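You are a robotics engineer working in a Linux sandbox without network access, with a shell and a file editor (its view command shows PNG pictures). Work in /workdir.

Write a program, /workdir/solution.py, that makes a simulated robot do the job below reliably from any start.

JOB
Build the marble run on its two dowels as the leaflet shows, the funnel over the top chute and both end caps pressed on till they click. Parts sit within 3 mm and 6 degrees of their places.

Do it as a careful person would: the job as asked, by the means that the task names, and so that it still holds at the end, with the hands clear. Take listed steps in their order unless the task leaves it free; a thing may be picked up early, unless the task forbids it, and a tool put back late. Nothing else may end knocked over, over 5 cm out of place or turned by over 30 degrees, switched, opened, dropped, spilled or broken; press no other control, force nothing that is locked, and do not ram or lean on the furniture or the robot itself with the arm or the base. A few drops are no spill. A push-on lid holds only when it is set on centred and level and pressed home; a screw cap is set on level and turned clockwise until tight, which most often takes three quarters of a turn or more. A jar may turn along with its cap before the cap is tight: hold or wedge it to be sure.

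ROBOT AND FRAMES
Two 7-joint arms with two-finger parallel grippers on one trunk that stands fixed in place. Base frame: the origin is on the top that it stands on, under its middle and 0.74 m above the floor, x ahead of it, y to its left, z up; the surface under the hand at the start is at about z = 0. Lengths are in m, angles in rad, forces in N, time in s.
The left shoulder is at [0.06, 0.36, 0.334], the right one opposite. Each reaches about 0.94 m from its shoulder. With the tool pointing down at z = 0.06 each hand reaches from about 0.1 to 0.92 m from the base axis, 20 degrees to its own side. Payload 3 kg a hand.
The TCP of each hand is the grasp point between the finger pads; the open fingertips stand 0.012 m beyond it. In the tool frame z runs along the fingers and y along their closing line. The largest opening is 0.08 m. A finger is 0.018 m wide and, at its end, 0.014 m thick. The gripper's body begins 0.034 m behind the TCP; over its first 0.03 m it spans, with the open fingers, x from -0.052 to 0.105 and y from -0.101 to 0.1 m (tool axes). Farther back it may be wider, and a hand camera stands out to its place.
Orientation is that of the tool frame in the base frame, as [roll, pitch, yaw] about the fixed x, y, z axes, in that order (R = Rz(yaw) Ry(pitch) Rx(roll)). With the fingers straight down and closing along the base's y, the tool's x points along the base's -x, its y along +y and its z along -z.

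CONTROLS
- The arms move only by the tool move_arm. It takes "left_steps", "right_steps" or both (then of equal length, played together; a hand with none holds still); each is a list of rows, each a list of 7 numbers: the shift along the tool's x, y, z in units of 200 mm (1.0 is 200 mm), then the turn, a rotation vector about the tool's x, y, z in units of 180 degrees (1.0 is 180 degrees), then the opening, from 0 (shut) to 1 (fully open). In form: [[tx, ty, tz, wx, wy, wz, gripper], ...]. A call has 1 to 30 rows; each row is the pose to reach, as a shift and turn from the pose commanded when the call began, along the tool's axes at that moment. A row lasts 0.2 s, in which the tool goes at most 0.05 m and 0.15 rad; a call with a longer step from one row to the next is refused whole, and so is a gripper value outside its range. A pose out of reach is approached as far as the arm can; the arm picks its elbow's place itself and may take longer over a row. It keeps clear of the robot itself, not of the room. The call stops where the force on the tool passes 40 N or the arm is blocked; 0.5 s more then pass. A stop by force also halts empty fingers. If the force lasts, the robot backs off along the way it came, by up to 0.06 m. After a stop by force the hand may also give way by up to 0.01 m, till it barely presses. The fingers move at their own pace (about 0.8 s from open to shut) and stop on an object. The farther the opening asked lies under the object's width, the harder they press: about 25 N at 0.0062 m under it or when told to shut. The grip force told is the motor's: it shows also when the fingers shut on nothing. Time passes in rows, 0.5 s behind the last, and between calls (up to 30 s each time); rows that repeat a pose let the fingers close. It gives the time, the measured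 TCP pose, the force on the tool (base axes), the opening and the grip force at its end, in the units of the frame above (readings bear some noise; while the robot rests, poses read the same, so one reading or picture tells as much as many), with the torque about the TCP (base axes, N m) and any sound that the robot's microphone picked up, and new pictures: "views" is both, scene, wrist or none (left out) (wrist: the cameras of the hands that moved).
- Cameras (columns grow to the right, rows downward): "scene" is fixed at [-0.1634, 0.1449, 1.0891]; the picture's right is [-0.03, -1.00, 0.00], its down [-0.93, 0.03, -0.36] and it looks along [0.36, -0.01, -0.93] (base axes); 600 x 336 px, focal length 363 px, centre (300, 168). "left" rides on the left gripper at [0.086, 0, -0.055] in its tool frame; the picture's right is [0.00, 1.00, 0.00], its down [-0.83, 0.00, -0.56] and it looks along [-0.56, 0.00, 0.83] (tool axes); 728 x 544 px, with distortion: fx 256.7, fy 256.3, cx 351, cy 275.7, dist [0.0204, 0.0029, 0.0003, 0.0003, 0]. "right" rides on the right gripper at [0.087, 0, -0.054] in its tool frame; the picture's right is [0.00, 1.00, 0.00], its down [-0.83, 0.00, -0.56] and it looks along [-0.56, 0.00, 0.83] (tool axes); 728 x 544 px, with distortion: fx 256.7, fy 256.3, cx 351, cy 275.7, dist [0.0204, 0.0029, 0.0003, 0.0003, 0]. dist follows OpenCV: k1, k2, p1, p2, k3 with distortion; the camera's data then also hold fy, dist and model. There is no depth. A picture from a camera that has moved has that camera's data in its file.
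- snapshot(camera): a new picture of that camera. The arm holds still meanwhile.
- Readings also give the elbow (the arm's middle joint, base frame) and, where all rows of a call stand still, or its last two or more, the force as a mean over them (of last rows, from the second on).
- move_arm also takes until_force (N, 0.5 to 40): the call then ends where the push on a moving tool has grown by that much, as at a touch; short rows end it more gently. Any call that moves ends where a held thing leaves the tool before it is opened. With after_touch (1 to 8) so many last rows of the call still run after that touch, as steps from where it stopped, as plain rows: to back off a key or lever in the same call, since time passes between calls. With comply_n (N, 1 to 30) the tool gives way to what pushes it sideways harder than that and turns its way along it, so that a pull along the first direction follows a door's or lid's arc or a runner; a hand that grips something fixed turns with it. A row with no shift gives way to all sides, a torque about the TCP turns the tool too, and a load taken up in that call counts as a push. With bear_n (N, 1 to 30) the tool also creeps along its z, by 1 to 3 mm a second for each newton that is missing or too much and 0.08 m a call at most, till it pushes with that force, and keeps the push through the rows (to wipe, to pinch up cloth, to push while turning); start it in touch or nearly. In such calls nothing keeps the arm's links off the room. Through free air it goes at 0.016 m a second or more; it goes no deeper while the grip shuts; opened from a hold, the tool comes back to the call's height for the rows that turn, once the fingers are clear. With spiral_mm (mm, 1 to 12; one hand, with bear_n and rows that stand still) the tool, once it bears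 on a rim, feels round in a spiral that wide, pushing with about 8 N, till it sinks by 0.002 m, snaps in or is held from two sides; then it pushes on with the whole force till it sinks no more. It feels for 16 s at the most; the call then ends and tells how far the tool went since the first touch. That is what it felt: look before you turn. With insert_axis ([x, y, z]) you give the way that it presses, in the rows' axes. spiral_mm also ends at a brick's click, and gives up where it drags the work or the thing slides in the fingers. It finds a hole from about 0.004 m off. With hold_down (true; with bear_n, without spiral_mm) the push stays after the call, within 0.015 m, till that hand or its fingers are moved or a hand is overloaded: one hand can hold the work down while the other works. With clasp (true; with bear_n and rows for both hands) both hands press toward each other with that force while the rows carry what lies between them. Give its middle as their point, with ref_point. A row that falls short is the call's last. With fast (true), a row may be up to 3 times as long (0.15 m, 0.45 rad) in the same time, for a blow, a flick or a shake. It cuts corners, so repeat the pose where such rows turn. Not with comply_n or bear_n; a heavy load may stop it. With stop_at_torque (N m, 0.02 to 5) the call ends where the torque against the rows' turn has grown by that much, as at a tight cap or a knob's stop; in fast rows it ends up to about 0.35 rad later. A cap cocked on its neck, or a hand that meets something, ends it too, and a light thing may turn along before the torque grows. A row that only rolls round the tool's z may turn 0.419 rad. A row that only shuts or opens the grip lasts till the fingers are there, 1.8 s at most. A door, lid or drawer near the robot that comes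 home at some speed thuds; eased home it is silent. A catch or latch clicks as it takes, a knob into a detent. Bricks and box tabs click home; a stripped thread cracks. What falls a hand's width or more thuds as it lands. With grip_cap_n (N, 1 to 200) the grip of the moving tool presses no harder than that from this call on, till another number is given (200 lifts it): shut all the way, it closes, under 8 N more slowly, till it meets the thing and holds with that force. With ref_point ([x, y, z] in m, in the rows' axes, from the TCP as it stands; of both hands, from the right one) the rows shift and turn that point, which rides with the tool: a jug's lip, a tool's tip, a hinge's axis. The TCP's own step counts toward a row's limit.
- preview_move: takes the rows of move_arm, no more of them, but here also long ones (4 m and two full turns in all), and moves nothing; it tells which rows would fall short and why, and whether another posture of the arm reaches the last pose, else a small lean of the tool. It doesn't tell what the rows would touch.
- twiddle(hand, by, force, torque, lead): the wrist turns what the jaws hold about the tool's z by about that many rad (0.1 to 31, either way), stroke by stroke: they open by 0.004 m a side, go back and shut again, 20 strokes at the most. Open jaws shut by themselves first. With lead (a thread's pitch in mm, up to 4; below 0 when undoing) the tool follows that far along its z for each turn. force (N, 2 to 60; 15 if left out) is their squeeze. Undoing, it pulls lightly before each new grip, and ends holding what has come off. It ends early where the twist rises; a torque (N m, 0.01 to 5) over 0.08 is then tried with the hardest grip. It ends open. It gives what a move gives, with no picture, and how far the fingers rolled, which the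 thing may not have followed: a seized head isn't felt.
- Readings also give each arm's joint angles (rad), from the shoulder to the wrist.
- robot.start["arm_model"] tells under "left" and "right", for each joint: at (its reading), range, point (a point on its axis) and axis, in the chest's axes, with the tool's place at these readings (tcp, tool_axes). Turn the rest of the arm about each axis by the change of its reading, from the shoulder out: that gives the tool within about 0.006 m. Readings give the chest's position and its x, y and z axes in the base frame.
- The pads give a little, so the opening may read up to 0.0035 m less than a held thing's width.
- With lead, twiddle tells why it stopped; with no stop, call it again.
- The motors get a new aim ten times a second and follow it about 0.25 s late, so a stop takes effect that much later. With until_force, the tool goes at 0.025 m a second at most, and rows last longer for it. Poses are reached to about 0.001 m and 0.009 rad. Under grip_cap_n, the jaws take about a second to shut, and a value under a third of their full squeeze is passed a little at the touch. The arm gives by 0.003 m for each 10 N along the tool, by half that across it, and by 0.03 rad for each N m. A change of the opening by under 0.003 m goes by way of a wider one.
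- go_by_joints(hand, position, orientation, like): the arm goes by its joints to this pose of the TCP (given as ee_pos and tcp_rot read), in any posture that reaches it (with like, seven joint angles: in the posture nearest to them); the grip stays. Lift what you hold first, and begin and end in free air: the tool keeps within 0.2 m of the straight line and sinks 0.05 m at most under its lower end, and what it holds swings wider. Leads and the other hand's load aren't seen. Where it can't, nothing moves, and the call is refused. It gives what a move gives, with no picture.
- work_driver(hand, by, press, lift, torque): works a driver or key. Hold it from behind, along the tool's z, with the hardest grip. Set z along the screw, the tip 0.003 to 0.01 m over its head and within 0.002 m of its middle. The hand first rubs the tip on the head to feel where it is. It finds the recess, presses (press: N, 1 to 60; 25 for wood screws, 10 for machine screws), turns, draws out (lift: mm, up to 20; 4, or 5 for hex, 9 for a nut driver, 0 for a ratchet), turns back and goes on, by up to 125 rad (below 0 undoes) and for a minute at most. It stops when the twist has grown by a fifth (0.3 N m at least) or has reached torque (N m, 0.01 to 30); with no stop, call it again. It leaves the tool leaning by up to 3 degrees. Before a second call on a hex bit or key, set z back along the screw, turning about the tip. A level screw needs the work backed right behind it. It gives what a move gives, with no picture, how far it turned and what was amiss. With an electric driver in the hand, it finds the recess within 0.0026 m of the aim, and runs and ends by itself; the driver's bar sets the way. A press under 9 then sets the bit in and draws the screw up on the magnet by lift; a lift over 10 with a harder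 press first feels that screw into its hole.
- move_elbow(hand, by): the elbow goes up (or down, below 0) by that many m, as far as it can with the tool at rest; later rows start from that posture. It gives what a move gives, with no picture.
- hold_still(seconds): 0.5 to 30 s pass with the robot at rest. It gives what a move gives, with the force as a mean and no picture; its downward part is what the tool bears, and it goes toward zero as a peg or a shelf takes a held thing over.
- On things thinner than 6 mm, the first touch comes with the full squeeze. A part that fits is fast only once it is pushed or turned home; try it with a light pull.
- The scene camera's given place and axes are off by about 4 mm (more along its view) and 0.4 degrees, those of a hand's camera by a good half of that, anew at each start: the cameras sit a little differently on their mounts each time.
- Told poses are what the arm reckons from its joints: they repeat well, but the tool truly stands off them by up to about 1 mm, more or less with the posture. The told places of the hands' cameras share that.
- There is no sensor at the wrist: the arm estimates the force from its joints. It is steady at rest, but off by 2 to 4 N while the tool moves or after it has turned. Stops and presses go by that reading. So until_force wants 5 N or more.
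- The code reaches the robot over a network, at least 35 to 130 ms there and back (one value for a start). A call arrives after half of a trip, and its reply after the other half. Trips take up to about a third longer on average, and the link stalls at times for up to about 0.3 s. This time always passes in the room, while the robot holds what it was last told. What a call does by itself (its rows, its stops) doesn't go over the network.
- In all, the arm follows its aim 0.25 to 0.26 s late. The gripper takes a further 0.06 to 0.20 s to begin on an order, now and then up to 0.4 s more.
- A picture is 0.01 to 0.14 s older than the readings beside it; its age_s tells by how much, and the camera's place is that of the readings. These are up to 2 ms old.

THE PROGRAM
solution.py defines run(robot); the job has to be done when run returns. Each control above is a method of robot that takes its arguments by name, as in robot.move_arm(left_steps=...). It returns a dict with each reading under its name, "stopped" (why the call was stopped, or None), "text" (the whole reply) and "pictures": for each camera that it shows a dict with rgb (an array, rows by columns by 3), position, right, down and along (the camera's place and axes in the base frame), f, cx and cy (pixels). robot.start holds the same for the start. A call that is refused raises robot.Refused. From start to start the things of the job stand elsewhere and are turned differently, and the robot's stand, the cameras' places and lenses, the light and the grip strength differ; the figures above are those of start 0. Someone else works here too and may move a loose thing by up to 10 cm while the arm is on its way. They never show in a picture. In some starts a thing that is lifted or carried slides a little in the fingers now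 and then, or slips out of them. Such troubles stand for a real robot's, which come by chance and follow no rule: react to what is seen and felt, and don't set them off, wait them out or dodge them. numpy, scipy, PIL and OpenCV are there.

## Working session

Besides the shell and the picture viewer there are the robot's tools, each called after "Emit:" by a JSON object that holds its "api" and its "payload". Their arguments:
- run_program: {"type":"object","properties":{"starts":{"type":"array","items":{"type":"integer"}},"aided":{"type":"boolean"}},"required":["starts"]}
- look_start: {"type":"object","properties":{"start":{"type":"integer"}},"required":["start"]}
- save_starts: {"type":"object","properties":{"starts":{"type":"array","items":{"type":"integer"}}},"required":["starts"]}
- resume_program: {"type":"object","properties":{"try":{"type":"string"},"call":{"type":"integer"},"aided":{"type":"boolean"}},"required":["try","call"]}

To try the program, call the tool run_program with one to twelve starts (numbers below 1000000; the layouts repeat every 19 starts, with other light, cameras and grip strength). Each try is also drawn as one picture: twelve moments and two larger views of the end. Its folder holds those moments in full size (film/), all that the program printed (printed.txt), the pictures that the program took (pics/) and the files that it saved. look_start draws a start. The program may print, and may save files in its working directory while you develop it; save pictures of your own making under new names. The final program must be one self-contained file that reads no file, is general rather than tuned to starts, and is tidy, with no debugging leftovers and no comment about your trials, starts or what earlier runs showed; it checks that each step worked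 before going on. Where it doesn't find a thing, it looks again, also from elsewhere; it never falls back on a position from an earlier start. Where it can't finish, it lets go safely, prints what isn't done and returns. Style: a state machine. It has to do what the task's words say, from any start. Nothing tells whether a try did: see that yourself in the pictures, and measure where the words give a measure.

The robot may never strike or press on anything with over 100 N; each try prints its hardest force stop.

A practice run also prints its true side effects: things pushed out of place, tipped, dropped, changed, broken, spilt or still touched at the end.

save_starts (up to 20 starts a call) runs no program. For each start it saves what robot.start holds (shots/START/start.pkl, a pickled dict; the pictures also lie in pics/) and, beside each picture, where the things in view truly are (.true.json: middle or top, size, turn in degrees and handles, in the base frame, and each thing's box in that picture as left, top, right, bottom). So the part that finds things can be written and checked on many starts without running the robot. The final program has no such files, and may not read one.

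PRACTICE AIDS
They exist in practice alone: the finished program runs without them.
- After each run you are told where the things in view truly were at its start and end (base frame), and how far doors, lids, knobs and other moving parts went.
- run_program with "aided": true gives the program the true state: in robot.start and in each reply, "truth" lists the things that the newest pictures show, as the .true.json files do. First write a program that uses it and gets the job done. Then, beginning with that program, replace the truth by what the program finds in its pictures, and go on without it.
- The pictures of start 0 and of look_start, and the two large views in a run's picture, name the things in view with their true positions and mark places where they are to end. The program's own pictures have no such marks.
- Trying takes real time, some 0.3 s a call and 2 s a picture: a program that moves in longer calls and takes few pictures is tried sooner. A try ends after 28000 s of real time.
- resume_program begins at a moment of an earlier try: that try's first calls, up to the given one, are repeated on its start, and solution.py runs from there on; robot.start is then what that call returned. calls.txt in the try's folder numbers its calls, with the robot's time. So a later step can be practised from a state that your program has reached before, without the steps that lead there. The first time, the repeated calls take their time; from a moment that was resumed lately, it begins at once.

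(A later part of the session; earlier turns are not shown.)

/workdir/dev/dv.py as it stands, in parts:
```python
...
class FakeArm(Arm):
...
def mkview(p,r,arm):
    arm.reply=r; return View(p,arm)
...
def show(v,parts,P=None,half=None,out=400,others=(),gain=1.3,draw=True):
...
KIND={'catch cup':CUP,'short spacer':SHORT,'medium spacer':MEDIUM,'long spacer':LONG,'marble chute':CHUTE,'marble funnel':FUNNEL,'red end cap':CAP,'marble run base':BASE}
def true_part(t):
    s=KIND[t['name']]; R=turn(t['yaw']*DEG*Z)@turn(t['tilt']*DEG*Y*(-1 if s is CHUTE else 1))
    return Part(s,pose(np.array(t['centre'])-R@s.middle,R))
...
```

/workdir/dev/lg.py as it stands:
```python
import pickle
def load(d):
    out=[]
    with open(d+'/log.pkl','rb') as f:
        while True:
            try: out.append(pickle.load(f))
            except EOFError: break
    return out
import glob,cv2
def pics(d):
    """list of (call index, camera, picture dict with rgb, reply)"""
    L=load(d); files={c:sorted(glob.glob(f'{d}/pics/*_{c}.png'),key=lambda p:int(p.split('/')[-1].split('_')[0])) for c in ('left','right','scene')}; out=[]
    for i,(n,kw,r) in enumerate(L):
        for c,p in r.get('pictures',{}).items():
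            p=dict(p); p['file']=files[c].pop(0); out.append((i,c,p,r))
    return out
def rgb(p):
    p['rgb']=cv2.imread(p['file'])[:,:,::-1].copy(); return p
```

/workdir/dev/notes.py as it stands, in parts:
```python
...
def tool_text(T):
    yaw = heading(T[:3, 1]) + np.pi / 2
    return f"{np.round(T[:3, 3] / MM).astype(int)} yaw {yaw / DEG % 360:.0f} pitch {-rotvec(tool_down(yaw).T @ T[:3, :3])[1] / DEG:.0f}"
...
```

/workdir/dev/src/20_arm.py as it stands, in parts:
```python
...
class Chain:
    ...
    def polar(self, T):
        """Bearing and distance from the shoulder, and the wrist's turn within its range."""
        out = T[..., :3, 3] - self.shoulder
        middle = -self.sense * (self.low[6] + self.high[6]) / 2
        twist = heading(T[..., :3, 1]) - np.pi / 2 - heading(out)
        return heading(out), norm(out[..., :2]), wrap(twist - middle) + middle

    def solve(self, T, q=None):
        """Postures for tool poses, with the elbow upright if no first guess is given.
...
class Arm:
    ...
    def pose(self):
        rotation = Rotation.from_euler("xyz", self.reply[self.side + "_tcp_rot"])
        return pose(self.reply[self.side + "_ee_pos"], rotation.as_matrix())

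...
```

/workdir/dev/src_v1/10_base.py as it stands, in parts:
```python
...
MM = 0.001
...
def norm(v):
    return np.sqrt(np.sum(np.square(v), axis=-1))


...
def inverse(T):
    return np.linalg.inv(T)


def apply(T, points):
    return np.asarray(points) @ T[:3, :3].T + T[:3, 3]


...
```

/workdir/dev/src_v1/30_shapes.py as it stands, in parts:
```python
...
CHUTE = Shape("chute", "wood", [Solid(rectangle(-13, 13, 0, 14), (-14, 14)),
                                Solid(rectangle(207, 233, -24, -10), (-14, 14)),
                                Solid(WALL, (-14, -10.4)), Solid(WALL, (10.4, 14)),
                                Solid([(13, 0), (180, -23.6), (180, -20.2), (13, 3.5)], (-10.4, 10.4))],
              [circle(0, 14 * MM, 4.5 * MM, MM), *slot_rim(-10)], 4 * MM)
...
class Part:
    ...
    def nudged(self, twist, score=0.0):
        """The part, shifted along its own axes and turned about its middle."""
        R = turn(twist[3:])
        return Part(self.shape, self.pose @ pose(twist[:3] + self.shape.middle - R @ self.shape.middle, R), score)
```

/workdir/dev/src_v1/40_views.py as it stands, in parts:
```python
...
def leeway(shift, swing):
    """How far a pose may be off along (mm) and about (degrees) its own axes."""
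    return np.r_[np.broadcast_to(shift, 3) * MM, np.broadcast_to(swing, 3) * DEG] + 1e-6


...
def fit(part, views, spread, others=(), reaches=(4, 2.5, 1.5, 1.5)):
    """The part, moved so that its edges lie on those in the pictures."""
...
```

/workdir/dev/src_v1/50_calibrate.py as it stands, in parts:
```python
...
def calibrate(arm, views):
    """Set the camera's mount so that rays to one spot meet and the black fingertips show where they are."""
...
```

```bash
cd /workdir/dev; cat > t16.py <<'EOF'
from dv import *
import sys
R=[]
for d in sorted(glob.glob('../runs/'+sys.argv[1]+'*')):
    L=lg.load(d); arms={s:FakeArm(s,L[0][2]) for s in('left','right')}; last={}
    for i,(n,kw,r) in enumerate(L):
        for s,a in arms.items():
            if (n=='move_arm' and s+'_steps' in kw or n=='go_by_joints' and kw['hand']==s) and 'text' in r:
                a.reply=r; b,dist,tw=a.chain.polar(a.pose); q=a.joints
                if s in last and abs(q[2]-last[s][2])>0.35 and n=='move_arm' and abs(last[s][2])<0.5: print(d[-7:],i,s,tool_text(a.pose),f'tw {-a.chain.sense*tw:.2f} d {dist:.2f}',last[s][[1,2,6]],'->',q, a.chain.solve(a.pose[None])[0][0][[2,6]])
                last[s]=q
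print([(a.chain.low[6],a.chain.high[6]) for a in arms.values()])
EOF
python t16.py 017
```

```text
start38 3 right [ -38 -727  340] yaw 75 pitch 0 tw 0.00 d 0.38 [0.08 0.1  0.7 ] -> [-0.85 -0.82 -0.84  2.53 -0.6   1.29  0.52] [-0. -0.]
start38 12 left [290 160 340] yaw 180 pitch -25 tw 0.72 d 0.30 [-0.75  0.08 -1.64] -> [-0.15 -0.66  0.61  2.52  0.47  1.64  0.21] [-0.01  0.52]
start38 16 right [ 444 -170  340] yaw 190 pitch -0 tw 0.28 d 0.43 [-0.24 -0.07  0.02] -> [-0.75 -0.79  1.03  2.39  0.68  1.31 -0.28] [0.   0.28]
start38 27 left [400 204 340] yaw 191 pitch 0 tw 0.62 d 0.37 [-0.24 -0.06  0.02] -> [-0.71 -1.    0.94  2.53  0.75  1.41 -0.03] [0.   0.62]
start38 49 left [363  15  59] yaw 308 pitch -21 tw -3.20 d 0.46 [-0.23 -0.14 -2.04] -> [ 0.62  0.39  0.29  2.68  0.34 -0.29 -3.52] [ 0.05 -3.18]
start38 61 right [ 416 -271  340] yaw 213 pitch 0 tw -0.32 d 0.37 [-0.24 -0.16  0.03] -> [-0.62 -0.8   0.75  2.57  0.54  1.25 -0.79] [-0.   -0.33]
start38 95 right [ 305 -617  340] yaw 134 pitch -0 tw -0.00 d 0.36 [-0.1  -0.18 -0.96] -> [-0.15 -0.73 -0.58  2.62 -0.41  1.21  0.35] [0. 0.]
start38 98 left [401 473 340] yaw 168 pitch 0 tw -0.53 d 0.36 [-0.24 -0.07  0.01] -> [-0.96 -0.71  0.57  2.61  0.4   1.19 -0.87] [-0.   -0.54]
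start38 107 left [236 105 273] yaw 90 pitch -20 tw -0.60 d 0.31 [ 0.22 -0.04 -0.29] -> [ 0.5  -0.56  0.56  2.68  0.08  1.25 -0.67] [ 0.01 -0.42]
start38 123 left [333 595 340] yaw 221 pitch 0 tw 0.00 d 0.36 [ 0.14  0.48 -0.43] -> [-0.64 -0.6  -0.06  2.62 -0.04  1.11  0.04] [-0.  0.]
start38 124 left [-301  662  340] yaw 320 pitch 0 tw -0.00 d 0.47 [-0.6  -0.06  0.04] -> [-1.52 -0.37 -0.85  2.3  -0.31  1.1   0.24] [-0. -0.]
start38 126 right [ 391 -167  340] yaw 183 pitch 0 tw 0.48 d 0.38 [-0.24 -0.07  0.01] -> [-0.63 -0.97  0.95  2.5   0.75  1.4  -0.16] [-0.    0.48]
start38 144 right [ 587 -210  340] yaw 210 pitch 7 tw -0.24 d 0.55 [0.34 0.08 0.83] -> [ 0.64 -0.07 -0.37  2.16  0.    0.92 -0.25] [ 0.   -0.27]
start38 161 right [ -39 -727  340] yaw 75 pitch -0 tw -0.00 d 0.38 [-0.24  0.17 -0.28] -> [-0.94 -0.75 -0.78  2.54 -0.53  1.24  0.46] [0. 0.]
start38 164 left [414 292 340] yaw 187 pitch 0 tw 0.30 d 0.36 [-0.24 -0.07  0.01] -> [-0.8  -0.92  0.84  2.58  0.64  1.33 -0.26] [0.   0.32]
start38 206 left [407 430 340] yaw 191 pitch 0 tw -0.00 d 0.35 [-0.14  0.34 -0.59] -> [-0.08 -0.62 -0.12  2.64 -0.07  1.12  0.05] [-0.   -0.01]
start38 207 left [-300  661  340] yaw 320 pitch -0 tw 0.00 d 0.47 [-0.62 -0.12  0.05] -> [-1.24 -0.54 -1.08  2.29 -0.51  1.19  0.4 ] [ 0. -0.]
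start38 209 right [ 434 -314  340] yaw 206 pitch -0 tw -0.33 d 0.38 [-0.24 -0.07  0.01] -> [-0.75 -0.76  0.76  2.55  0.53  1.24 -0.78] [-0.   -0.33]
start38 219 right [305 -16 261] yaw 1 pitch -21 tw -2.20 d 0.42 [ 0.52 -0.18 -1.41] -> [ 0.73 -0.37  0.3   2.71 -0.36  0.62 -1.85] [ 0.01 -1.74]
start38 229 right [ -38 -727  340] yaw 75 pitch 0 tw 0.00 d 0.38 [-0.57  0.08 -0.81] -> [-1.19 -0.63 -0.58  2.56 -0.36  1.16  0.31] [0. 0.]
start38 232 left [409 339 340] yaw 187 pitch -0 tw 0.18 d 0.35 [-0.24 -0.07  0.02] -> [-0.84 -0.9   0.78  2.61  0.59  1.32 -0.35] [0.   0.19]
start39 3 right [  -1 -724  340] yaw 80 pitch -0 tw 0.00 d 0.37 [0.21 0.1  0.8 ] -> [-0.78 -0.85 -0.82  2.56 -0.61  1.3   0.53] [-0. -0.]
start39 12 left [290 160 339] yaw 180 pitch -25 tw 0.72 d 0.31 [-0.75  0.02 -1.6 ] -> [-0.04 -0.62  0.52  2.52  0.43  1.61  0.27] [-0.01  0.52]
start39 16 right [ 443 -169  340] yaw 191 pitch 0 tw 0.28 d 0.43 [-0.24 -0.07  0.02] -> [-0.75 -0.79  1.03  2.39  0.69  1.3  -0.28] [-0.    0.28]
start39 27 left [407 267 340] yaw 148 pitch -0 tw -0.29 d 0.36 [-0.24 -0.07  0.02] -> [-0.62 -0.84  0.76  2.59  0.56  1.28 -0.79] [ 0.   -0.29]
start39 37 left [364 -35  83] yaw 308 pitch -21 tw -3.14 d 0.50 [-0.29 -0.28 -1.83] -> [ 0.87  0.35  0.15  2.57  0.51 -0.17 -3.57] [ 0.01 -3.14]
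start39 79 left [420 272 340] yaw 181 pitch 0 tw 0.25 d 0.37 [ 0.03 -0.01  0.49] -> [ 0.65 -0.6  -0.36  2.59 -0.24  1.13  0.46] [0.   0.27]
start39 90 left [475  85 276] yaw 270 pitch -0 tw 2.16 d 0.50 [-0.69 -0.41 -3.48] -> [ 2.11 -0.64 -1.41  2.26 -0.69  1.12 -3.62] [0.97 2.05]
start40 3 right [   1 -724  339] yaw 80 pitch -0 tw 0.01 d 0.37 [0.14 0.1  0.72] -> [-0.8  -0.83 -0.8   2.56 -0.59  1.29  0.51] [-0.    0.01]
start40 12 left [290 160 340] yaw 180 pitch -25 tw 0.71 d 0.31 [-0.75  0.08 -1.64] -> [-0.15 -0.66  0.61  2.52  0.48  1.64  0.2 ] [-0.01  0.51]
start40 16 right [ 444 -169  340] yaw 190 pitch 0 tw 0.28 d 0.43 [-0.24 -0.07  0.01] -> [-0.75 -0.79  1.03  2.39  0.69  1.3  -0.28] [-0.    0.28]
start40 27 left [408 275 340] yaw 157 pitch 0 tw -0.17 d 0.36 [-0.24 -0.07  0.01] -> [-0.66 -0.86  0.78  2.59  0.58  1.29 -0.68] [ 0.   -0.16]
start40 38 left [363 -36  59] yaw 308 pitch -21 tw -3.14 d 0.50 [-0.15 -0.49 -3.  ] -> [ 0.83  0.43  0.17  2.55  0.43 -0.22 -3.52] [-0.   -3.14]
start40 49 left [-300  662  341] yaw 320 pitch 0 tw -0.00 d 0.47 [-0.56 -0.02  0.01] -> [-1.28 -0.51 -1.04  2.29 -0.47  1.17  0.37] [ 0.   -0.01]
start40 51 right [ 433 -166  339] yaw 181 pitch -0 tw 0.46 d 0.42 [-0.24 -0.15  0.03] -> [-0.7  -0.79  1.    2.41  0.68  1.3  -0.1 ] [-0.    0.46]
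start40 85 right [ -38 -727  340] yaw 75 pitch -0 tw 0.00 d 0.38 [-0.24  0.17  0.84] -> [-0.79 -0.87 -0.89  2.52 -0.65  1.32  0.56] [-0.  0.]
start40 88 left [391 264 340] yaw 196 pitch 0 tw 0.56 d 0.34 [-0.24 -0.07  0.02] -> [-0.75 -1.03  0.85  2.61  0.71  1.42 -0.07] [0.   0.57]
start40 100 left [474  65 272] yaw 270 pitch -1 tw 2.19 d 0.51 [-0.65 -0.5  -3.4 ] -> [ 2.16 -0.54 -1.45  2.25 -0.62  1.04 -3.64] [1.26 2.05]
start41 4 right [-300 -662  340] yaw 40 pitch 0 tw 0.00 d 0.47 [-0.62 -0.22  0.13] -> [-1.65 -0.33 -0.74  2.31 -0.25  1.09  0.2 ] [-0.  0.]
start41 12 left [291 160 340] yaw 180 pitch -25 tw 0.72 d 0.31 [-0.75  0.11 -1.66] -> [-0.16 -0.66  0.62  2.52  0.48  1.64  0.2 ] [-0.01  0.51]
start41 16 right [ 444 -169  340] yaw 190 pitch 0 tw 0.28 d 0.43 [-0.24 -0.07  0.02] -> [-0.74 -0.78  1.03  2.39  0.68  1.3  -0.27] [-0.    0.28]
start41 27 left [283 334 341] yaw 171 pitch -21 tw -0.05 d 0.22 [-0.24 -0.07  0.02] -> [-0.68 -1.03  0.65  2.69  0.36  1.73 -0.57] [ 0.   -0.03]
start41 53 left [407 497 333] yaw 225 pitch -14 tw 0.41 d 0.37 [0.28 0.04 0.43] -> [-0.06 -0.41 -0.33  2.44 -0.03  1.32  0.45] [-0.    0.34]
start41 79 left [ 36 721 340] yaw 274 pitch -0 tw 0.00 d 0.36 [ 0.   -0.07  0.06] -> [-0.78 -0.82 -0.74  2.59 -0.55  1.27  0.48] [0. 0.]
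start41 82 right [ 413 -168  340] yaw 184 pitch 0 tw 0.44 d 0.40 [-0.24 -0.14  0.03] -> [-0.65 -0.87  0.97  2.46  0.71  1.34 -0.16] [-0.    0.44]
start41 96 left [390 542 340] yaw 189 pitch 0 tw -0.34 d 0.38 [-0.24 -0.08  0.01] -> [-1.15 -0.64  0.58  2.57  0.37  1.16 -0.66] [-0.   -0.34]
start41 103 left [278 187 340] yaw 180 pitch -25 tw 0.67 d 0.28 [-0.9   0.43 -1.99] -> [-0.66 -1.09  0.9   2.52  0.68  1.94 -0.21] [-0.01  0.47]
start41 106 right [ 412 -167  338] yaw 183 pitch -0 tw 0.44 d 0.40 [-0.24 -0.06  0.01] -> [-0.7  -0.92  1.    2.45  0.75  1.38 -0.19] [0.   0.44]
start41 120 left [380 546 340] yaw 191 pitch -0 tw -0.34 d 0.37 [-0.23  0.02 -0.01] -> [-1.24 -0.7   0.63  2.57  0.42  1.2  -0.7 ] [-0.   -0.34]
start41 130 right [ 412 -169  340] yaw 184 pitch 0 tw 0.43 d 0.40 [-0.24  0.02 -0.  ] -> [-0.73 -0.96  1.    2.45  0.77  1.41 -0.22] [0.   0.43]
start41 144 left [391 544 340] yaw 191 pitch -0 tw -0.32 d 0.38 [-0.23  0.04 -0.01] -> [-1.24 -0.67  0.65  2.55  0.42  1.19 -0.68] [ 0.   -0.32]
start41 151 left [298 192 340] yaw 180 pitch -25 tw 0.61 d 0.29 [-0.84  0.49 -2.03] -> [-0.74 -1.06  0.93  2.48  0.68  1.93 -0.24] [-0.01  0.44]
start41 154 right [ 414 -167  338] yaw 184 pitch -0 tw 0.43 d 0.40 [-0.24  0.07 -0.01] -> [-0.73 -0.94  1.01  2.45  0.77  1.4  -0.21] [0.   0.43]
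start41 167 right [-299 -662  340] yaw 40 pitch -0 tw 0.00 d 0.47 [-0.54  0.38 -0.18] -> [-2.48 -0.24  0.03  2.31  0.01  1.07 -0.01] [-0.  0.]
start41 168 left [387 542 340] yaw 189 pitch 0 tw -0.36 d 0.37 [-0.23  0.06 -0.01] -> [-1.22 -0.69  0.64  2.57  0.42  1.18 -0.71] [ 0.   -0.35]
start41 178 right [ 414 -168  339] yaw 184 pitch -0 tw 0.43 d 0.40 [-0.24  0.03 -0.01] -> [-0.75 -0.97  1.02  2.44  0.79  1.42 -0.23] [-0.    0.43]
start42 3 right [  36 -721  340] yaw 87 pitch -0 tw -0.00 d 0.36 [0.18 0.12 0.73] -> [-0.77 -0.82 -0.75  2.58 -0.55  1.27  0.48] [-0.   -0.01]
start42 12 left [290 160 339] yaw 180 pitch -25 tw 0.72 d 0.31 [-0.76  0.16 -1.69] -> [-0.24 -0.7   0.68  2.51  0.52  1.67  0.16] [-0.01  0.51]
start42 16 right [ 444 -169  340] yaw 191 pitch -0 tw 0.28 d 0.43 [-0.24 -0.07  0.02] -> [-0.74 -0.78  1.03  2.39  0.68  1.3  -0.27] [-0.    0.28]
start42 27 left [419 309 341] yaw 154 pitch -0 tw -0.31 d 0.36 [-0.24 -0.07  0.02] -> [-0.72 -0.81  0.75  2.58  0.54  1.27 -0.78] [ 0.   -0.31]
start42 38 left [364 -36  59] yaw 307 pitch -21 tw -3.14 d 0.50 [-0.15 -0.28 -3.1 ] -> [ 0.81  0.43  0.17  2.56  0.38 -0.22 -3.48] [ 0.02 -3.14]
start42 78 left [111 714 341] yaw 262 pitch -0 tw -0.00 d 0.36 [0.   0.16 0.62] -> [-0.54 -0.86 -0.77  2.59 -0.57  1.29  0.5 ] [-0. -0.]
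start42 81 right [ 423 -309  340] yaw 206 pitch 0 tw -0.32 d 0.37 [-0.24 -0.15  0.03] -> [-0.66 -0.76  0.7   2.58  0.49  1.23 -0.74] [ 0.   -0.32]
start42 108 right [ 385 -502  340] yaw 157 pitch -0 tw -0.01 d 0.36 [ 0.31 -0.16 -0.68] -> [ 0.2  -0.72 -0.55  2.62 -0.38  1.19  0.32] [ 0. -0.]
start42 111 left [423 302 340] yaw 152 pitch 0 tw -0.32 d 0.37 [-0.24 -0.07  0.02] -> [-0.71 -0.8   0.76  2.57  0.55  1.25 -0.79] [-0.   -0.32]
start42 130 left [ 286 -138  340] yaw 0 pitch 0 tw -2.00 d 0.55 [-0.51 -0.27 -2.95] -> [ 1.03 -0.01  0.12  2.05  0.    1.1  -2.  ] [ 0. -2.]
start42 147 left [-300  662  340] yaw 320 pitch 0 tw 0.00 d 0.47 [-0.58 -0.09 -0.15] -> [-1.19 -0.6  -1.11  2.29 -0.57  1.21  0.45] [0. 0.]
start42 149 right [ 422 -262  340] yaw 213 pitch 0 tw -0.30 d 0.37 [-0.24 -0.07  0.02] -> [-0.65 -0.79  0.79  2.55  0.56  1.26 -0.79] [ 0.  -0.3]
start42 190 right [  75 -717  340] yaw 92 pitch -0 tw 0.00 d 0.36 [0.15 0.06 0.27] -> [-0.58 -0.9  -0.81  2.58 -0.62  1.33  0.55] [-0.  0.]
start42 193 left [418 263 340] yaw 155 pitch -0 tw -0.17 d 0.37 [-0.24 -0.08  0.01] -> [-0.67 -0.83  0.81  2.56  0.58  1.28 -0.68] [ 0.   -0.16]
start42 212 left [-299  662  340] yaw 320 pitch -0 tw -0.00 d 0.47 [-0.69 -0.47  0.28] -> [-1.01 -0.85 -1.19  2.25 -0.79  1.37  0.61] [-0.  0.]
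start42 214 right [ 410 -168  340] yaw 193 pitch -0 tw 0.27 d 0.40 [-0.24 -0.06  0.02] -> [-0.65 -0.88  0.97  2.46  0.71  1.35 -0.32] [-0.    0.27]
start42 282 right [  74 -717  343] yaw 92 pitch 0 tw -0.00 d 0.36 [0.19 0.02 1.04] -> [-0.49 -0.98 -0.86  2.57 -0.69  1.39  0.61] [-0. -0.]
start42 285 left [424 314 339] yaw 154 pitch -0 tw -0.32 d 0.37 [-0.24 -0.07  0.02] -> [-0.72 -0.79  0.74  2.58  0.53  1.25 -0.78] [ 0.   -0.32]
start42 304 left [278 188 340] yaw 180 pitch -25 tw 0.67 d 0.28 [-0.82 -0.12 -1.58] -> [ 0.04 -0.67  0.41  2.58  0.38  1.62  0.25] [-0.01  0.47]
start42 305 left [-114  708  340] yaw 296 pitch 0 tw -0.00 d 0.39 [-0.67  0.41  0.25] -> [-1.4  -0.59 -0.57  2.53 -0.34  1.14  0.28] [-0. -0.]
start42 308 right [ 443 -175  340] yaw 191 pitch -0 tw 0.27 d 0.43 [-0.24 -0.07  0.02] -> [-0.74 -0.79  1.02  2.4   0.68  1.3  -0.29] [-0.    0.27]
start42 319 left [399 166 340] yaw 167 pitch -0 tw 0.29 d 0.39 [-0.24 -0.07  0.02] -> [-0.62 -0.91  0.95  2.49  0.72  1.37 -0.32] [-0.    0.29]
start42 346 left [ 38 720 340] yaw 274 pitch -0 tw 0.00 d 0.36 [0.05 0.06 0.69] -> [-0.63 -0.92 -0.84  2.57 -0.65  1.35  0.57] [0. 0.]
start43 3 right [ -77 -717  341] yaw 69 pitch -0 tw -0.00 d 0.38 [0.04 0.1  0.62] -> [-0.94 -0.82 -0.86  2.52 -0.61  1.29  0.52] [-0.   -0.01]
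start43 12 left [290 160 340] yaw 180 pitch -25 tw 0.71 d 0.31 [-0.74  0.03 -1.61] -> [-0.07 -0.62  0.55  2.52  0.44  1.62  0.25] [-0.01  0.51]
start43 16 right [ 444 -169  340] yaw 191 pitch -0 tw 0.28 d 0.43 [-0.24 -0.07  0.01] -> [-0.75 -0.79  1.03  2.39  0.68  1.31 -0.28] [0.   0.28]
start43 27 left [403 163 340] yaw 180 pitch 0 tw 0.52 d 0.40 [-0.24 -0.07  0.02] -> [-0.67 -0.94  0.98  2.47  0.75  1.39 -0.11] [0.   0.53]
start43 63 left [-112  709  339] yaw 296 pitch 0 tw -0.00 d 0.39 [-0.42 -0.11  0.48] -> [-0.86 -0.95 -0.97  2.49 -0.75  1.39  0.64] [ 0. -0.]
start43 66 right [ 437 -334  340] yaw 201 pitch -0 tw -0.31 d 0.38 [-0.24 -0.15  0.03] -> [-0.76 -0.73  0.73  2.55  0.49  1.22 -0.73] [ 0.  -0.3]
start43 86 right [-300 -662  340] yaw 40 pitch -0 tw 0.00 d 0.47 [-0.61  0.32 -0.37] -> [-1.67 -0.32 -0.72  2.31 -0.24  1.09  0.19] [-0.  0.]
start43 88 left [422 339 340] yaw 158 pitch 0 tw -0.32 d 0.36 [-0.24 -0.08  0.02] -> [-0.77 -0.8   0.73  2.59  0.52  1.25 -0.78] [ 0.   -0.32]
start43 98 left [235 -45 340] yaw 90 pitch -0 tw -0.41 d 0.44 [ 0.08  0.01 -2.5 ] -> [ 0.48 -0.4   0.63  2.39  0.26  1.11 -0.62] [ 0.   -0.41]
start43 115 left [-300  662  341] yaw 320 pitch 0 tw 0.00 d 0.47 [-0.62  0.07 -0.04] -> [-1.53 -0.36 -0.85  2.3  -0.3   1.11  0.24] [ 0. -0.]
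start43 117 right [ 436 -348  340] yaw 199 pitch 0 tw -0.30 d 0.38 [-0.24 -0.07  0.01] -> [-0.82 -0.75  0.75  2.55  0.51  1.23 -0.74] [ 0.  -0.3]
start43 126 right [323 147 315] yaw 315 pitch -21 tw -1.27 d 0.57 [ 0.32 -0.05 -0.65] -> [ 0.85  0.18  0.37  1.89 -0.42  1.27 -0.98] [-0.   -1.02]
start43 136 right [ 418 -396  340] yaw 174 pitch -0 tw 0.00 d 0.36 [ 0.15  0.33 -1.04] -> [-0.04 -0.59 -0.06  2.62 -0.03  1.12  0.03] [-0. -0.]
start43 137 right [-301 -661  340] yaw 40 pitch -0 tw -0.00 d 0.47 [-0.59 -0.06  0.03] -> [-1.28 -0.52 -1.05  2.29 -0.48  1.17  0.37] [-0.   -0.01]
start43 139 left [443 164 340] yaw 178 pitch -0 tw 0.44 d 0.43 [-0.24 -0.06  0.01] -> [-0.78 -0.82  1.05  2.38  0.71  1.33 -0.14] [0.   0.44]
start43 157 left [355 236 341] yaw 180 pitch -20 tw 0.40 d 0.32 [0.12 0.16 1.02] -> [ 0.64 -0.52 -0.27  2.51 -0.01  1.46  0.44] [-0.    0.32]
start43 180 left [408 431 340] yaw 192 pitch 0 tw 0.00 d 0.36 [ 0.15  0.18 -0.44] -> [ 0.01 -0.63 -0.2   2.63 -0.12  1.13  0.11] [-0. -0.]
start43 181 left [-300  662  340] yaw 320 pitch 0 tw -0.00 d 0.47 [-0.63 -0.2   0.11] -> [-1.18 -0.61 -1.12  2.28 -0.58  1.22  0.45] [ 0. -0.]
start43 183 right [ 432 -324  340] yaw 204 pitch 0 tw -0.33 d 0.37 [-0.24 -0.07  0.02] -> [-0.77 -0.77  0.76  2.56  0.53  1.24 -0.78] [ 0.   -0.32]
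start43 192 right [306 120 357] yaw 345 pitch 14 tw -1.79 d 0.54 [ 0.22  0.05 -2.37] -> [ 0.61 -0.01  0.41  2.01  0.26  1.22 -1.97] [ 0.   -1.97]
start43 202 right [-301 -662  340] yaw 40 pitch -0 tw -0.00 d 0.47 [-0.58  0.13 -0.25] -> [-1.42 -0.41 -0.94  2.29 -0.36  1.13  0.29] [-0. -0.]
start43 204 left [407 193 340] yaw 190 pitch 0 tw 0.62 d 0.39 [-0.24 -0.08  0.02] -> [-0.72 -0.97  0.96  2.5   0.75  1.4  -0.02] [0.   0.63]
start43 222 left [395 232 340] yaw 57 pitch -0 tw -1.79 d 0.36 [ 0.18 -0.03  1.37] -> [ 1.01 -0.72 -0.57  2.61 -0.39  1.19 -1.44] [ 0.   -1.79]
start43 231 left [361  21 338] yaw 98 pitch -0 tw -0.59 d 0.45 [ 0.27 -0.16 -3.05] -> [-0.14 -0.48  0.9   2.35  0.4   1.14 -0.91] [ 0.   -0.58]
start43 264 left [186 708 340] yaw 250 pitch 0 tw -0.00 d 0.37 [-0.28 -0.15 -0.46] -> [-0.4  -0.76 -0.73  2.57 -0.51  1.23  0.44] [-0. -0.]
start43 267 right [ 395 -165  336] yaw 189 pitch -0 tw 0.37 d 0.39 [-0.24 -0.07  0.02] -> [-0.61 -0.92  0.95  2.5   0.72  1.36 -0.24] [-0.    0.37]
< truncated lines 106-113 >
...363 -35  60] yaw 307 pitch -21 tw -3.14 d 0.50 [-0.33 -0.33 -3.  ] -> [ 0.85  0.42  0.12  2.57  0.28 -0.22 -3.39] [ 0.01 -3.14]
start44 78 left [ 73 717 340] yaw 268 pitch -0 tw 0.00 d 0.36 [ 0.03 -0.07  0.49] -> [-0.46 -1.   -0.88  2.57 -0.72  1.41  0.64] [-0.  0.]
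start44 81 right [ 443 -171  340] yaw 187 pitch 0 tw 0.34 d 0.43 [-0.24 -0.15  0.03] -> [-0.7  -0.75  1.    2.4   0.64  1.27 -0.18] [-0.    0.34]
start44 94 right [ 334 -595  340] yaw 139 pitch -0 tw 0.00 d 0.36 [0.3  0.15 1.08] -> [-0.03 -0.72 -0.6   2.6  -0.41  1.2   0.36] [-0. -0.]
start44 97 left [433 314 340] yaw 155 pitch -0 tw -0.31 d 0.38 [-0.24 -0.07  0.02] -> [-0.76 -0.77  0.77  2.55  0.53  1.25 -0.77] [ 0.   -0.31]
start44 107 left [404  29 339] yaw 42 pitch -0 tw -1.65 d 0.48 [ 0.67  0.41 -1.8 ] -> [-0.26 -0.38  0.95  2.28  0.34  1.12 -1.91] [ 0.   -1.65]
start44 114 left [-301  661  340] yaw 320 pitch -0 tw -0.01 d 0.47 [-0.65  0.31 -0.17] -> [-1.76 -0.3  -0.65  2.31 -0.2   1.08  0.15] [ 0.   -0.01]
start44 116 right [ 410 -172  340] yaw 190 pitch -0 tw 0.31 d 0.40 [-0.24 -0.07  0.02] -> [-0.65 -0.89  0.96  2.47  0.71  1.35 -0.28] [0.   0.32]
start44 158 right [ 187 -707  340] yaw 110 pitch -0 tw -0.00 d 0.37 [0.41 0.21 0.47] -> [-0.43 -0.74 -0.7   2.57 -0.48  1.22  0.41] [-0. -0.]
start44 161 left [416 266 340] yaw 158 pitch -0 tw -0.12 d 0.37 [-0.24 -0.07  0.02] -> [-0.67 -0.84  0.8   2.56  0.59  1.29 -0.63] [ 0.   -0.11]
start44 186 left [235  55 317] yaw 91 pitch -20 tw -0.51 d 0.35 [-0.02 -0.2   0.11] -> [ 0.95 -0.4   0.17  2.48 -0.1   1.36 -0.42] [ 0.   -0.37]
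start44 217 left [ 231 -216  340] yaw 70 pitch 0 tw -0.63 d 0.60 [-0.56 -0.16 -1.43] -> [ 1.03  0.16  0.27  1.85 -0.04  1.14 -0.6 ] [ 0.   -0.63]
start44 237 left [258 429 100] yaw 172 pitch -23 tw -0.47 d 0.21 [-0.84  0.02 -0.42] -> [ 0.35 -0.3  -0.76  3.03 -0.45  0.8  -0.12] [-1.14  0.05]
start44 293 left [149 711 339] yaw 256 pitch 0 tw 0.00 d 0.36 [-0.49 -0.09  1.72] -> [-0.27 -0.97 -0.88  2.57 -0.7   1.38  0.61] [-0.  0.]
start44 296 right [ 400 -166  337] yaw 197 pitch -0 tw 0.23 d 0.39 [-0.24 -0.07  0.01] -> [-0.6  -0.88  0.95  2.49  0.69  1.34 -0.36] [0.   0.23]
start44 348 right [ -75 -718  340] yaw 69 pitch 0 tw -0.00 d 0.38 [-0.24 -0.2   0.04] -> [-0.78 -0.96 -0.95  2.51 -0.74  1.39  0.64] [-0. -0.]
start45 3 right [ -39 -727  340] yaw 75 pitch -0 tw -0.00 d 0.38 [0.11 0.1  0.75] -> [-0.84 -0.83 -0.85  2.53 -0.61  1.29  0.52] [-0.   -0.01]
start45 12 left [290 160 340] yaw 180 pitch -25 tw 0.71 d 0.31 [-0.74  0.02 -1.6 ] -> [-0.05 -0.62  0.53  2.52  0.44  1.62  0.26] [-0.01  0.51]
start45 16 right [ 444 -170  340] yaw 191 pitch -0 tw 0.28 d 0.43 [-0.24 -0.07  0.02] -> [-0.74 -0.78  1.03  2.39  0.67  1.3  -0.27] [-0.    0.28]
start45 27 left [451 187 340] yaw 193 pitch -0 tw 0.64 d 0.43 [-0.24 -0.07  0.02] -> [-0.84 -0.85  1.05  2.38  0.73  1.35  0.04] [0.   0.64]
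start45 50 left [-303  660  338] yaw 320 pitch 0 tw -0.00 d 0.47 [-0.57  0.06 -0.02] -> [-1.37 -0.45 -0.99  2.3  -0.41  1.14  0.32] [ 0. -0.]
start45 52 right [ 421 -301  340] yaw 208 pitch -0 tw -0.32 d 0.37 [-0.24 -0.14  0.03] -> [-0.65 -0.77  0.71  2.58  0.5   1.24 -0.76] [-0.   -0.33]
start45 130 right [ 149 -711  340] yaw 104 pitch 0 tw -0.00 d 0.36 [0.33 0.17 0.46] -> [-0.48 -0.81 -0.73  2.59 -0.53  1.26  0.46] [-0.   -0.01]
start45 133 left [447 163 340] yaw 176 pitch -0 tw 0.40 d 0.43 [-0.24 -0.07  0.01] -> [-0.78 -0.8   1.06  2.37  0.7   1.32 -0.17] [0.  0.4]
start45 151 left [ 36 720 340] yaw 274 pitch -0 tw 0.00 d 0.36 [0.   0.19 0.69] -> [-0.69 -0.88 -0.81  2.58 -0.61  1.31  0.53] [-0.   -0.01]
start45 154 right [ 420 -264  340] yaw 213 pitch -0 tw -0.32 d 0.37 [-0.24 -0.07  0.01] -> [-0.65 -0.81  0.79  2.56  0.56  1.27 -0.81] [ 0.   -0.31]
start45 179 right [ 374 -537  340] yaw 151 pitch -0 tw 0.00 d 0.36 [ 0.23 -0.22 -0.66] -> [ 0.19 -0.73 -0.62  2.6  -0.43  1.21  0.38] [-0.  0.]
start45 182 left [405 162 340] yaw 180 pitch 0 tw 0.53 d 0.40 [-0.24 -0.07  0.02] -> [-0.67 -0.94  0.99  2.46  0.75  1.39 -0.11] [0.   0.53]
start45 194 left [342 687 340] yaw 194 pitch -6 tw -0.61 d 0.43 [-0.09  0.1   1.06] -> [ 0.48 -0.8  -1.1   2.31 -0.71  1.45 -0.02] [ 0.   -0.57]
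start45 202 left [-114  708  340] yaw 296 pitch -0 tw -0.00 d 0.39 [-0.67 -0.39  0.68] -> [-0.73 -1.11 -1.01  2.47 -0.86  1.52  0.74] [ 0. -0.]
start45 205 right [ 442 -174  338] yaw 191 pitch -0 tw 0.27 d 0.42 [-0.24 -0.07  0.02] -> [-0.74 -0.78  1.02  2.4   0.67  1.3  -0.28] [-0.    0.26]
start45 216 left [418 267 340] yaw 149 pitch -0 tw -0.29 d 0.37 [-0.24 -0.07  0.02] -> [-0.65 -0.81  0.79  2.56  0.56  1.27 -0.77] [ 0.   -0.28]
start45 227 left [359 405 340] yaw 143 pitch 0 tw -0.80 d 0.30 [-0.06  0.12 -2.12] -> [ 0.26 -0.87 -0.36  2.75 -0.28  1.24 -0.53] [-0.  -0.8]
start45 234 left [291 120 340] yaw 180 pitch -25 tw 0.80 d 0.33 [-0.7  -0.21 -1.34] -> [ 0.4  -0.46  0.23  2.48  0.33  1.5   0.5 ] [-0.01  0.58]
start45 235 left [-76 717 340] yaw 291 pitch 0 tw -0.00 d 0.38 [-0.46  0.23  0.5 ] -> [-1.05 -0.74 -0.78  2.54 -0.53  1.23  0.45] [-0. -0.]
start45 238 right [ 446 -170  339] yaw 190 pitch -0 tw 0.28 d 0.43 [-0.24 -0.15  0.03] -> [-0.7  -0.73  1.01  2.39  0.62  1.26 -0.23] [0.   0.29]
start45 250 left [407 173 340] yaw 179 pitch 0 tw 0.48 d 0.39 [-0.24 -0.07  0.01] -> [-0.68 -0.93  0.97  2.48  0.74  1.38 -0.14] [0.   0.48]
start45 260 left [347 691 340] yaw 196 pitch -6 tw -0.58 d 0.44 [-0.07  0.06  1.03] -> [ 0.52 -0.8  -1.13  2.28 -0.72  1.46  0.02] [ 0.   -0.53]
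start45 268 left [-151  699  340] yaw 302 pitch -0 tw -0.00 d 0.40 [-0.64 -0.49  0.68] -> [-0.74 -1.18 -1.05  2.43 -0.92  1.58  0.78] [-0.   -0.01]
start45 271 right [ 444 -173  341] yaw 191 pitch 0 tw 0.27 d 0.43 [-0.24 -0.07  0.01] -> [-0.74 -0.79  1.02  2.39  0.67  1.3  -0.28] [0.   0.27]
start45 282 left [419 266 340] yaw 149 pitch -0 tw -0.28 d 0.37 [-0.24 -0.07  0.02] -> [-0.66 -0.81  0.79  2.56  0.56  1.27 -0.77] [ 0.   -0.28]
start45 293 left [360 419 342] yaw 141 pitch 0 tw -0.87 d 0.31 [-0.06  0.11 -2.12] -> [ 0.26 -0.87 -0.4   2.74 -0.32  1.25 -0.58] [-0.   -0.87]
start45 300 left [275 152 341] yaw 180 pitch -25 tw 0.77 d 0.30 [-0.82 -0.27 -1.35] -> [ 0.37 -0.57  0.21  2.56  0.32  1.54  0.46] [-0.01  0.56]
start45 301 left [-114  708  341] yaw 296 pitch -0 tw -0.00 d 0.39 [-0.57  0.21  0.46] -> [-1.12 -0.73 -0.8   2.51 -0.53  1.24  0.45] [-0.   -0.01]
start45 304 right [ 443 -172  342] yaw 190 pitch 0 tw 0.28 d 0.43 [-0.23 -0.1   0.02] -> [-0.72 -0.78  1.01  2.4   0.66  1.29 -0.26] [0.   0.29]
start45 315 left [406 172 340] yaw 179 pitch -0 tw 0.48 d 0.39 [-0.24 -0.07  0.02] -> [-0.68 -0.93  0.97  2.48  0.74  1.38 -0.15] [-0.    0.48]
start46 3 right [  73 -716  339] yaw 92 pitch -0 tw -0.00 d 0.36 [0.26 0.07 0.84] -> [-0.64 -0.86 -0.77  2.59 -0.58  1.3   0.51] [ 0. -0.]
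start46 12 left [290 160 341] yaw 180 pitch -25 tw 0.71 d 0.30 [-0.81 -0.4  -1.31] -> [ 0.52 -0.53  0.04  2.54  0.24  1.52  0.49] [-0.01  0.51]
start46 13 left [-113  709  340] yaw 296 pitch -0 tw -0.00 d 0.39 [-0.53  0.04  0.49] -> [-1.   -0.81 -0.89  2.5  -0.62  1.29  0.52] [-0.   -0.01]
start46 16 right [ 444 -168  339] yaw 191 pitch -0 tw 0.28 d 0.43 [-0.24 -0.07  0.01] -> [-0.75 -0.79  1.04  2.39  0.68  1.31 -0.28] [0.   0.28]
start46 27 left [380 194 340] yaw 147 pitch -0 tw -0.09 d 0.36 [-0.24 -0.07  0.02] -> [-0.52 -0.92  0.84  2.57  0.65  1.35 -0.66] [ 0.   -0.09]
start46 63 left [356 687 342] yaw 193 pitch 0 tw -0.61 d 0.44 [ 0.32  0.22 -0.01] -> [-0.03 -0.45 -0.74  2.39 -0.33  1.12 -0.35] [ 0.   -0.61]
start46 70 left [278 186 341] yaw 180 pitch -25 tw 0.68 d 0.28 [-0.88 -0.35 -1.39] -> [ 0.37 -0.62  0.13  2.6   0.26  1.56  0.41] [-0.01  0.49]
start46 71 left [-117  706  340] yaw 297 pitch 0 tw -0.01 d 0.39 [-0.62  0.13  0.41] -> [-1.12 -0.74 -0.81  2.52 -0.54  1.23  0.45] [-0.   -0.01]
start46 74 right [ 441 -169  339] yaw 191 pitch 0 tw 0.28 d 0.43 [-0.24 -0.15  0.02] -> [-0.69 -0.74  1.    2.4   0.63  1.26 -0.23] [0.   0.29]
start46 86 left [413 287 340] yaw 150 pitch 0 tw -0.32 d 0.36 [-0.24 -0.07  0.02] -> [-0.67 -0.83  0.75  2.59  0.55  1.27 -0.8 ] [ 0.   -0.31]
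start46 95 left [363  -4 340] yaw 353 pitch 0 tw -2.39 d 0.47 [ 0.24 -0.01 -0.52] -> [ 1.26 -0.24 -0.36  2.3  -0.1   1.07 -2.32] [ 0.   -2.39]
start46 96 left [365 -37  57] yaw 308 pitch -21 tw -3.14 d 0.50 [-0.24 -0.36 -2.32] -> [ 0.83  0.44  0.17  2.54  0.43 -0.23 -3.52] [ 0.   -3.14]
start46 114 left [334 103 332] yaw 61 pitch 14 tw -1.33 d 0.38 [ 0.53  0.1  -1.6 ] -> [ 1.06 -0.6  -0.38  2.64  0.02  1.02 -1.36] [-0.   -1.56]
start46 124 left [-304  659  337] yaw 320 pitch -0 tw -0.01 d 0.47 [-0.66 -0.32  0.18] -> [-1.08 -0.73 -1.18  2.26 -0.69  1.29  0.53] [ 0.   -0.01]
start46 126 right [ 399 -164  340] yaw 211 pitch 0 tw -0.01 d 0.39 [-0.24 -0.1   0.01] -> [-0.55 -0.84  0.91  2.49  0.66  1.31 -0.57] [ 0.   -0.01]
start46 144 right [ -38 -727  340] yaw 75 pitch 0 tw -0.00 d 0.38 [-0.2  -0.14  0.01] -> [-0.73 -0.93 -0.92  2.52 -0.7   1.36  0.61] [ 0. -0.]
start46 147 left [320 396 340] yaw 188 pitch -17 tw 0.00 d 0.26 [-0.24 -0.07  0.01] -> [-0.9  -0.92  0.64  2.64  0.36  1.6  -0.44] [0.   0.03]
start46 205 left [ 36 721 340] yaw 274 pitch 0 tw 0.00 d 0.36 [-0.    0.16  0.68] -> [-0.67 -0.9  -0.82  2.58 -0.63  1.32  0.55] [-0.  0.]
start46 208 right [ 419 -269  340] yaw 212 pitch -0 tw -0.31 d 0.37 [-0.24 -0.07  0.02] -> [-0.66 -0.81  0.79  2.56  0.56  1.27 -0.79] [ 0.   -0.31]
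start46 233 right [ 535 -245  340] yaw 270 pitch -0 tw -1.33 d 0.49 [ 0.24 -0.19 -0.65] -> [ 0.9  -0.23 -0.62  2.25 -0.16  1.07 -1.21] [-0.   -1.33]
start46 241 right [321 197 356] yaw 316 pitch 0 tw -1.24 d 0.61 [ 0.29  0.01 -1.31] -> [ 0.69  0.2   0.48  1.77 -0.1   1.18 -1.17] [-0.   -1.23]
start46 258 right [315 -35 264] yaw 330 pitch -21 tw -1.72 d 0.41 [ 0.44 -0.11 -1.07] -> [ 0.72 -0.33  0.3   2.62 -0.36  0.85 -1.38] [ 0.01 -1.29]
start46 277 right [475   5 262] yaw 90 pitch -0 tw 2.28 d 0.55 [-0.33 -0.02 -3.64] -> [ 2.56 -0.48 -1.75  2.09 -0.51  1.05 -3.65] [-1.17  2.05]
start46 299 right [347 214 316] yaw 285 pitch -10 tw -0.73 d 0.64 [ 0.19 -0.18  0.68] -> [ 1.62  0.42 -0.57  1.59  0.07  1.29 -0.77] [-0.   -0.63]
start46 345 right [-261 -672  340] yaw 44 pitch 0 tw 0.00 d 0.45 [-0.57 -0.19 -0.27] -> [-1.11 -0.74 -1.08  2.33 -0.67  1.28  0.54] [-0.  0.]
start46 348 left [454 162 342] yaw 187 pitch -0 tw 0.59 d 0.44 [-0.24 -0.07  0.01] -> [-0.83 -0.82  1.08  2.34  0.72  1.34  0.01] [0.   0.59]
start46 360 left [300 620 339] yaw 200 pitch -25 tw -0.48 d 0.35 [0.15 0.48 0.63] -> [-0.3  -0.36 -0.4   2.37 -0.26  1.55 -0.23] [ 0.   -0.34]
start46 366 left [291 120 340] yaw 180 pitch -25 tw 0.81 d 0.33 [-0.69 -0.04 -1.45] -> [ 0.19 -0.49  0.4   2.47  0.4   1.54  0.42] [-0.01  0.58]
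start46 367 left [-78 717 339] yaw 291 pitch -0 tw -0.00 d 0.38 [-0.49  0.4   0.42] -> [-1.21 -0.65 -0.65  2.54 -0.41  1.18  0.34] [ 0. -0.]
start46 370 right [ 444 -167  336] yaw 190 pitch -0 tw 0.28 d 0.43 [-0.24 -0.07  0.01] -> [-0.74 -0.78  1.04  2.39  0.67  1.29 -0.26] [0.   0.29]
start46 388 right [489  91 339] yaw 190 pitch -15 tw 0.64 d 0.62 [-0.34 -0.04 -0.64] -> [ 0.07  0.51  0.89  1.52 -0.21  1.48  0.79] [0.   0.56]
start46 399 left [391 546 339] yaw 191 pitch -0 tw -0.33 d 0.38 [-0.24 -0.07  0.02] -> [-1.15 -0.63  0.57  2.56  0.36  1.16 -0.63] [-0.   -0.33]
start46 406 left [300 193 340] yaw 180 pitch -25 tw 0.61 d 0.29 [-0.83  0.45 -2.01] -> [-0.7  -1.02  0.92  2.49  0.66  1.9  -0.21] [-0.01  0.43]
start46 409 right [ 360 -508  340] yaw 180 pitch -0 tw -0.45 d 0.33 [-0.24 -0.07  0.02] -> [-1.03 -0.78  0.51  2.67  0.38  1.22 -0.79] [-0.   -0.46]
start46 416 right [465  52 340] yaw 190 pitch -15 tw 0.62 d 0.58 [-0.6  -0.06 -0.67] -> [-0.19  0.41  1.1   1.73 -0.2   1.43  0.78] [0.   0.54]
start47 4 right [-300 -662  339] yaw 40 pitch -0 tw 0.00 d 0.47 [-0.62 -0.23  0.12] -> [-1.7  -0.31 -0.69  2.31 -0.23  1.09  0.18] [-0.  0.]
start47 6 left [300 660 341] yaw 200 pitch -25 tw -0.55 d 0.38 [-1.07 -0.35 -0.03] -> [-0.   -0.35 -0.72  2.28 -0.36  1.56 -0.22] [ 0.  -0.4]
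start47 12 left [290 160 340] yaw 180 pitch -25 tw 0.71 d 0.31 [-0.8  -0.36 -1.34] -> [ 0.46 -0.54  0.09  2.54  0.26  1.52  0.47] [-0.01  0.51]
start47 13 left [-114  708  339] yaw 296 pitch -0 tw -0.00 d 0.39 [-0.54  0.09  0.47] -> [-1.04 -0.79 -0.86  2.51 -0.59  1.27  0.5 ] [-0.   -0.01]
start47 16 right [ 444 -169  340] yaw 191 pitch -0 tw 0.28 d 0.43 [-0.24 -0.07  0.02] -> [-0.75 -0.79  1.03  2.39  0.68  1.31 -0.28] [-0.    0.28]
start47 33 right [360  87 340] yaw 233 pitch -0 tw 0.05 d 0.54 [0.57 0.21 1.11] -> [ 1.6  -0.04 -0.61  2.09 -0.03  1.09  0.07] [-0.    0.05]
start47 47 left [417 262 340] yaw 157 pitch -0 tw -0.14 d 0.37 [-0.24 -0.07  0.02] -> [-0.67 -0.83  0.81  2.56  0.59  1.29 -0.65] [-0.   -0.14]
start47 65 left [107 -84 340] yaw 180 pitch -29 tw 1.47 d 0.45 [-0.81 -0.23 -0.6 ] -> [ 0.97 -0.24  0.29  2.31  0.57  1.29  1.02] [-0.01  1.07]
start47 74 left [366  14 262] yaw 210 pitch -30 tw 1.37 d 0.46 [0.39 0.12 0.61] -> [ 0.96 -0.05 -0.28  2.33  0.52  1.13  0.92] [-0.    0.91]
start47 87 left [340 322 100] yaw 177 pitch 0 tw 0.08 d 0.28 [-0.9   0.01  0.09] -> [ 1.   -0.31 -1.14  3.03 -0.9   0.38  0.68] [-1.28  0.76]
start47 101 right [ 443 -172  339] yaw 190 pitch -0 tw 0.27 d 0.43 [-0.24 -0.07  0.02] -> [-0.74 -0.79  1.02  2.4   0.68  1.3  -0.28] [-0.    0.27]
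start47 112 left [340 321 340] yaw 177 pitch 0 tw 0.08 d 0.28 [-0.24 -0.07  0.02] -> [-0.66 -1.14  0.65  2.76  0.58  1.44 -0.48] [0.   0.09]
start47 115 left [340 321 100] yaw 177 pitch 0 tw 0.08 d 0.28 [-0.9   0.    0.09] -> [ 0.99 -0.31 -1.13  3.03 -0.89  0.37  0.67] [-1.29  0.77]
start47 129 right [ 446 -170  340] yaw 190 pitch -0 tw 0.28 d 0.43 [-0.24 -0.18  0.04] -> [-0.71 -0.74  1.01  2.39  0.64  1.27 -0.24] [-0.    0.28]
start47 140 left [341 322 340] yaw 177 pitch 0 tw 0.07 d 0.28 [-0.24 -0.07  0.02] -> [-0.66 -1.13  0.66  2.76  0.58  1.43 -0.49] [0.   0.09]
start47 143 left [340 321 100] yaw 177 pitch 0 tw 0.08 d 0.28 [-0.9   0.01  0.09] -> [ 1.   -0.3  -1.13  3.03 -0.89  0.37  0.68] [-1.29  0.77]
start47 157 right [ 443 -171  340] yaw 191 pitch -0 tw 0.26 d 0.43 [-0.24 -0.22  0.05] -> [-0.65 -0.7   0.97  2.4   0.59  1.24 -0.22] [-0.    0.26]
start47 169 left [341 322 340] yaw 177 pitch 0 tw 0.08 d 0.28 [-0.24 -0.07  0.02] -> [-0.66 -1.14  0.66  2.76  0.58  1.43 -0.48] [0.  0.1]
start47 172 left [340 321 101] yaw 177 pitch 0 tw 0.08 d 0.28 [-0.9   0.01  0.09] -> [ 0.98 -0.3  -1.11  3.03 -0.89  0.38  0.68] [-1.26  0.77]
start47 187 right [ 444 -172  341] yaw 190 pitch -0 tw 0.28 d 0.43 [-0.24 -0.08  0.02] -> [-0.75 -0.79  1.03  2.39  0.68  1.31 -0.28] [-0.    0.28]
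start47 198 left [340 322 339] yaw 177 pitch 0 tw 0.08 d 0.28 [-0.24 -0.07  0.01] -> [-0.66 -1.13  0.65  2.77  0.58  1.43 -0.49] [0.   0.08]
start47 201 left [340 321 100] yaw 177 pitch -0 tw 0.08 d 0.28 [-0.9   0.01  0.08] -> [ 1.   -0.32 -1.15  3.02 -0.88  0.38  0.66] [-1.28  0.75]
[(np.float64(-3.64774), np.float64(2.07694)), (np.float64(-3.64774), np.float64(2.07694))]
```

```bash
cd /workdir/dev; cat >> dv.py <<'EOF'
def view_at(d,call):
    d=f'{_here}/../runs/{d}'; L=lg.load(d); f=d+'/mounts.pkl'; P=[x for x in lg.pics(d) if x[1]!='scene' and x[0]>0]; arms={s:FakeArm(s,L[0][2]) for s in('left','right')}
    if not os.path.exists(f):
        vs=[mkview(lg.rgb(p),r,arms[c]) for i,c,p,r in P[:15]]
        for a in arms.values(): calibrate(a,[v for v in vs if v.arm is a])
        pickle.dump({s:a.mount for s,a in arms.items()},open(f,'wb'))
    for s,m in pickle.load(open(f,'rb')).items(): arms[s].mount=m
    out=[]
    for i,c,p,r in P:
        if (i in call if hasattr(call,'__iter__') else i==call):
            v=mkview(lg.rgb(p),r,arms[c]); v.call=i; v.truth=[true_part(t) for t in r.get('truth') or [] if t['name'] in KIND]; out.append(v)
    return out if hasattr(call,'__iter__') else out[0]
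EOF
grep -E "^\[(243|249|253|259)\] +slid" ../runs/017_start38/printed.txt; python - <<'EOF'
from dv import *
v=view_at('017_start38',243); t=min([p for p in v.truth if p.shape is CHUTE],key=lambda p:norm(p.middle-v.tool[:3,3]))
sp=leeway((4,.7,4),(.7,2,.7)); ims=[cv2.resize(v.rgb[:,:,::-1],(535,400))]
for dx in (-4,-2,0,2,3,4):
    f=fit(t.nudged(np.r_[dx*MM,0,0,0,0,0]),[v],sp); print(dx,(inverse(t.pose)@f.pose)[:3,3]/MM,f.score)
    if dx in(0,3): ims.append(show(v,[f],apply(f.pose,[0.005,0,0.01]),0.03))
cv2.imwrite('/tmp/a.png',np.hstack(ims))
EOF
```

```text
[243]    slid? 0.59 0.61 [ 0.3 -0.8  0.1]
[243]    slid? 0.61 0.62 [ 0.4 -0.8  0.1]
[249]    slid? 0.64 0.67 [-0.1  0.3 -0. ]
[249]    slid? 0.67 0.69 [-0.   0.3 -0.1]
[253]    slid? 0.63 0.61 [ 0.1 -0.3  0.1]
[253]    slid? 0.63 0.61 [ 0.2 -0.3  0.1]
[259]    slid? 0.68 0.67 [0.1 0.1 0.1]
[259]    slid? 0.68 0.65 [ 0.1 -0.1  0.1]
-4 [-3.34  0.86 -0.44] 0.6610190671033332
-2 [-3.09  0.85 -0.34] 0.6562766245728437
0 [-0.04  0.83 -1.09] 0.6489626335932914
2 [ 0.18  0.83 -1.01] 0.6691688772154718
3 [ 0.34  0.83 -0.96] 0.6677313248288572
4 [ 0.45  0.83 -0.9 ] 0.6608613260017828
```

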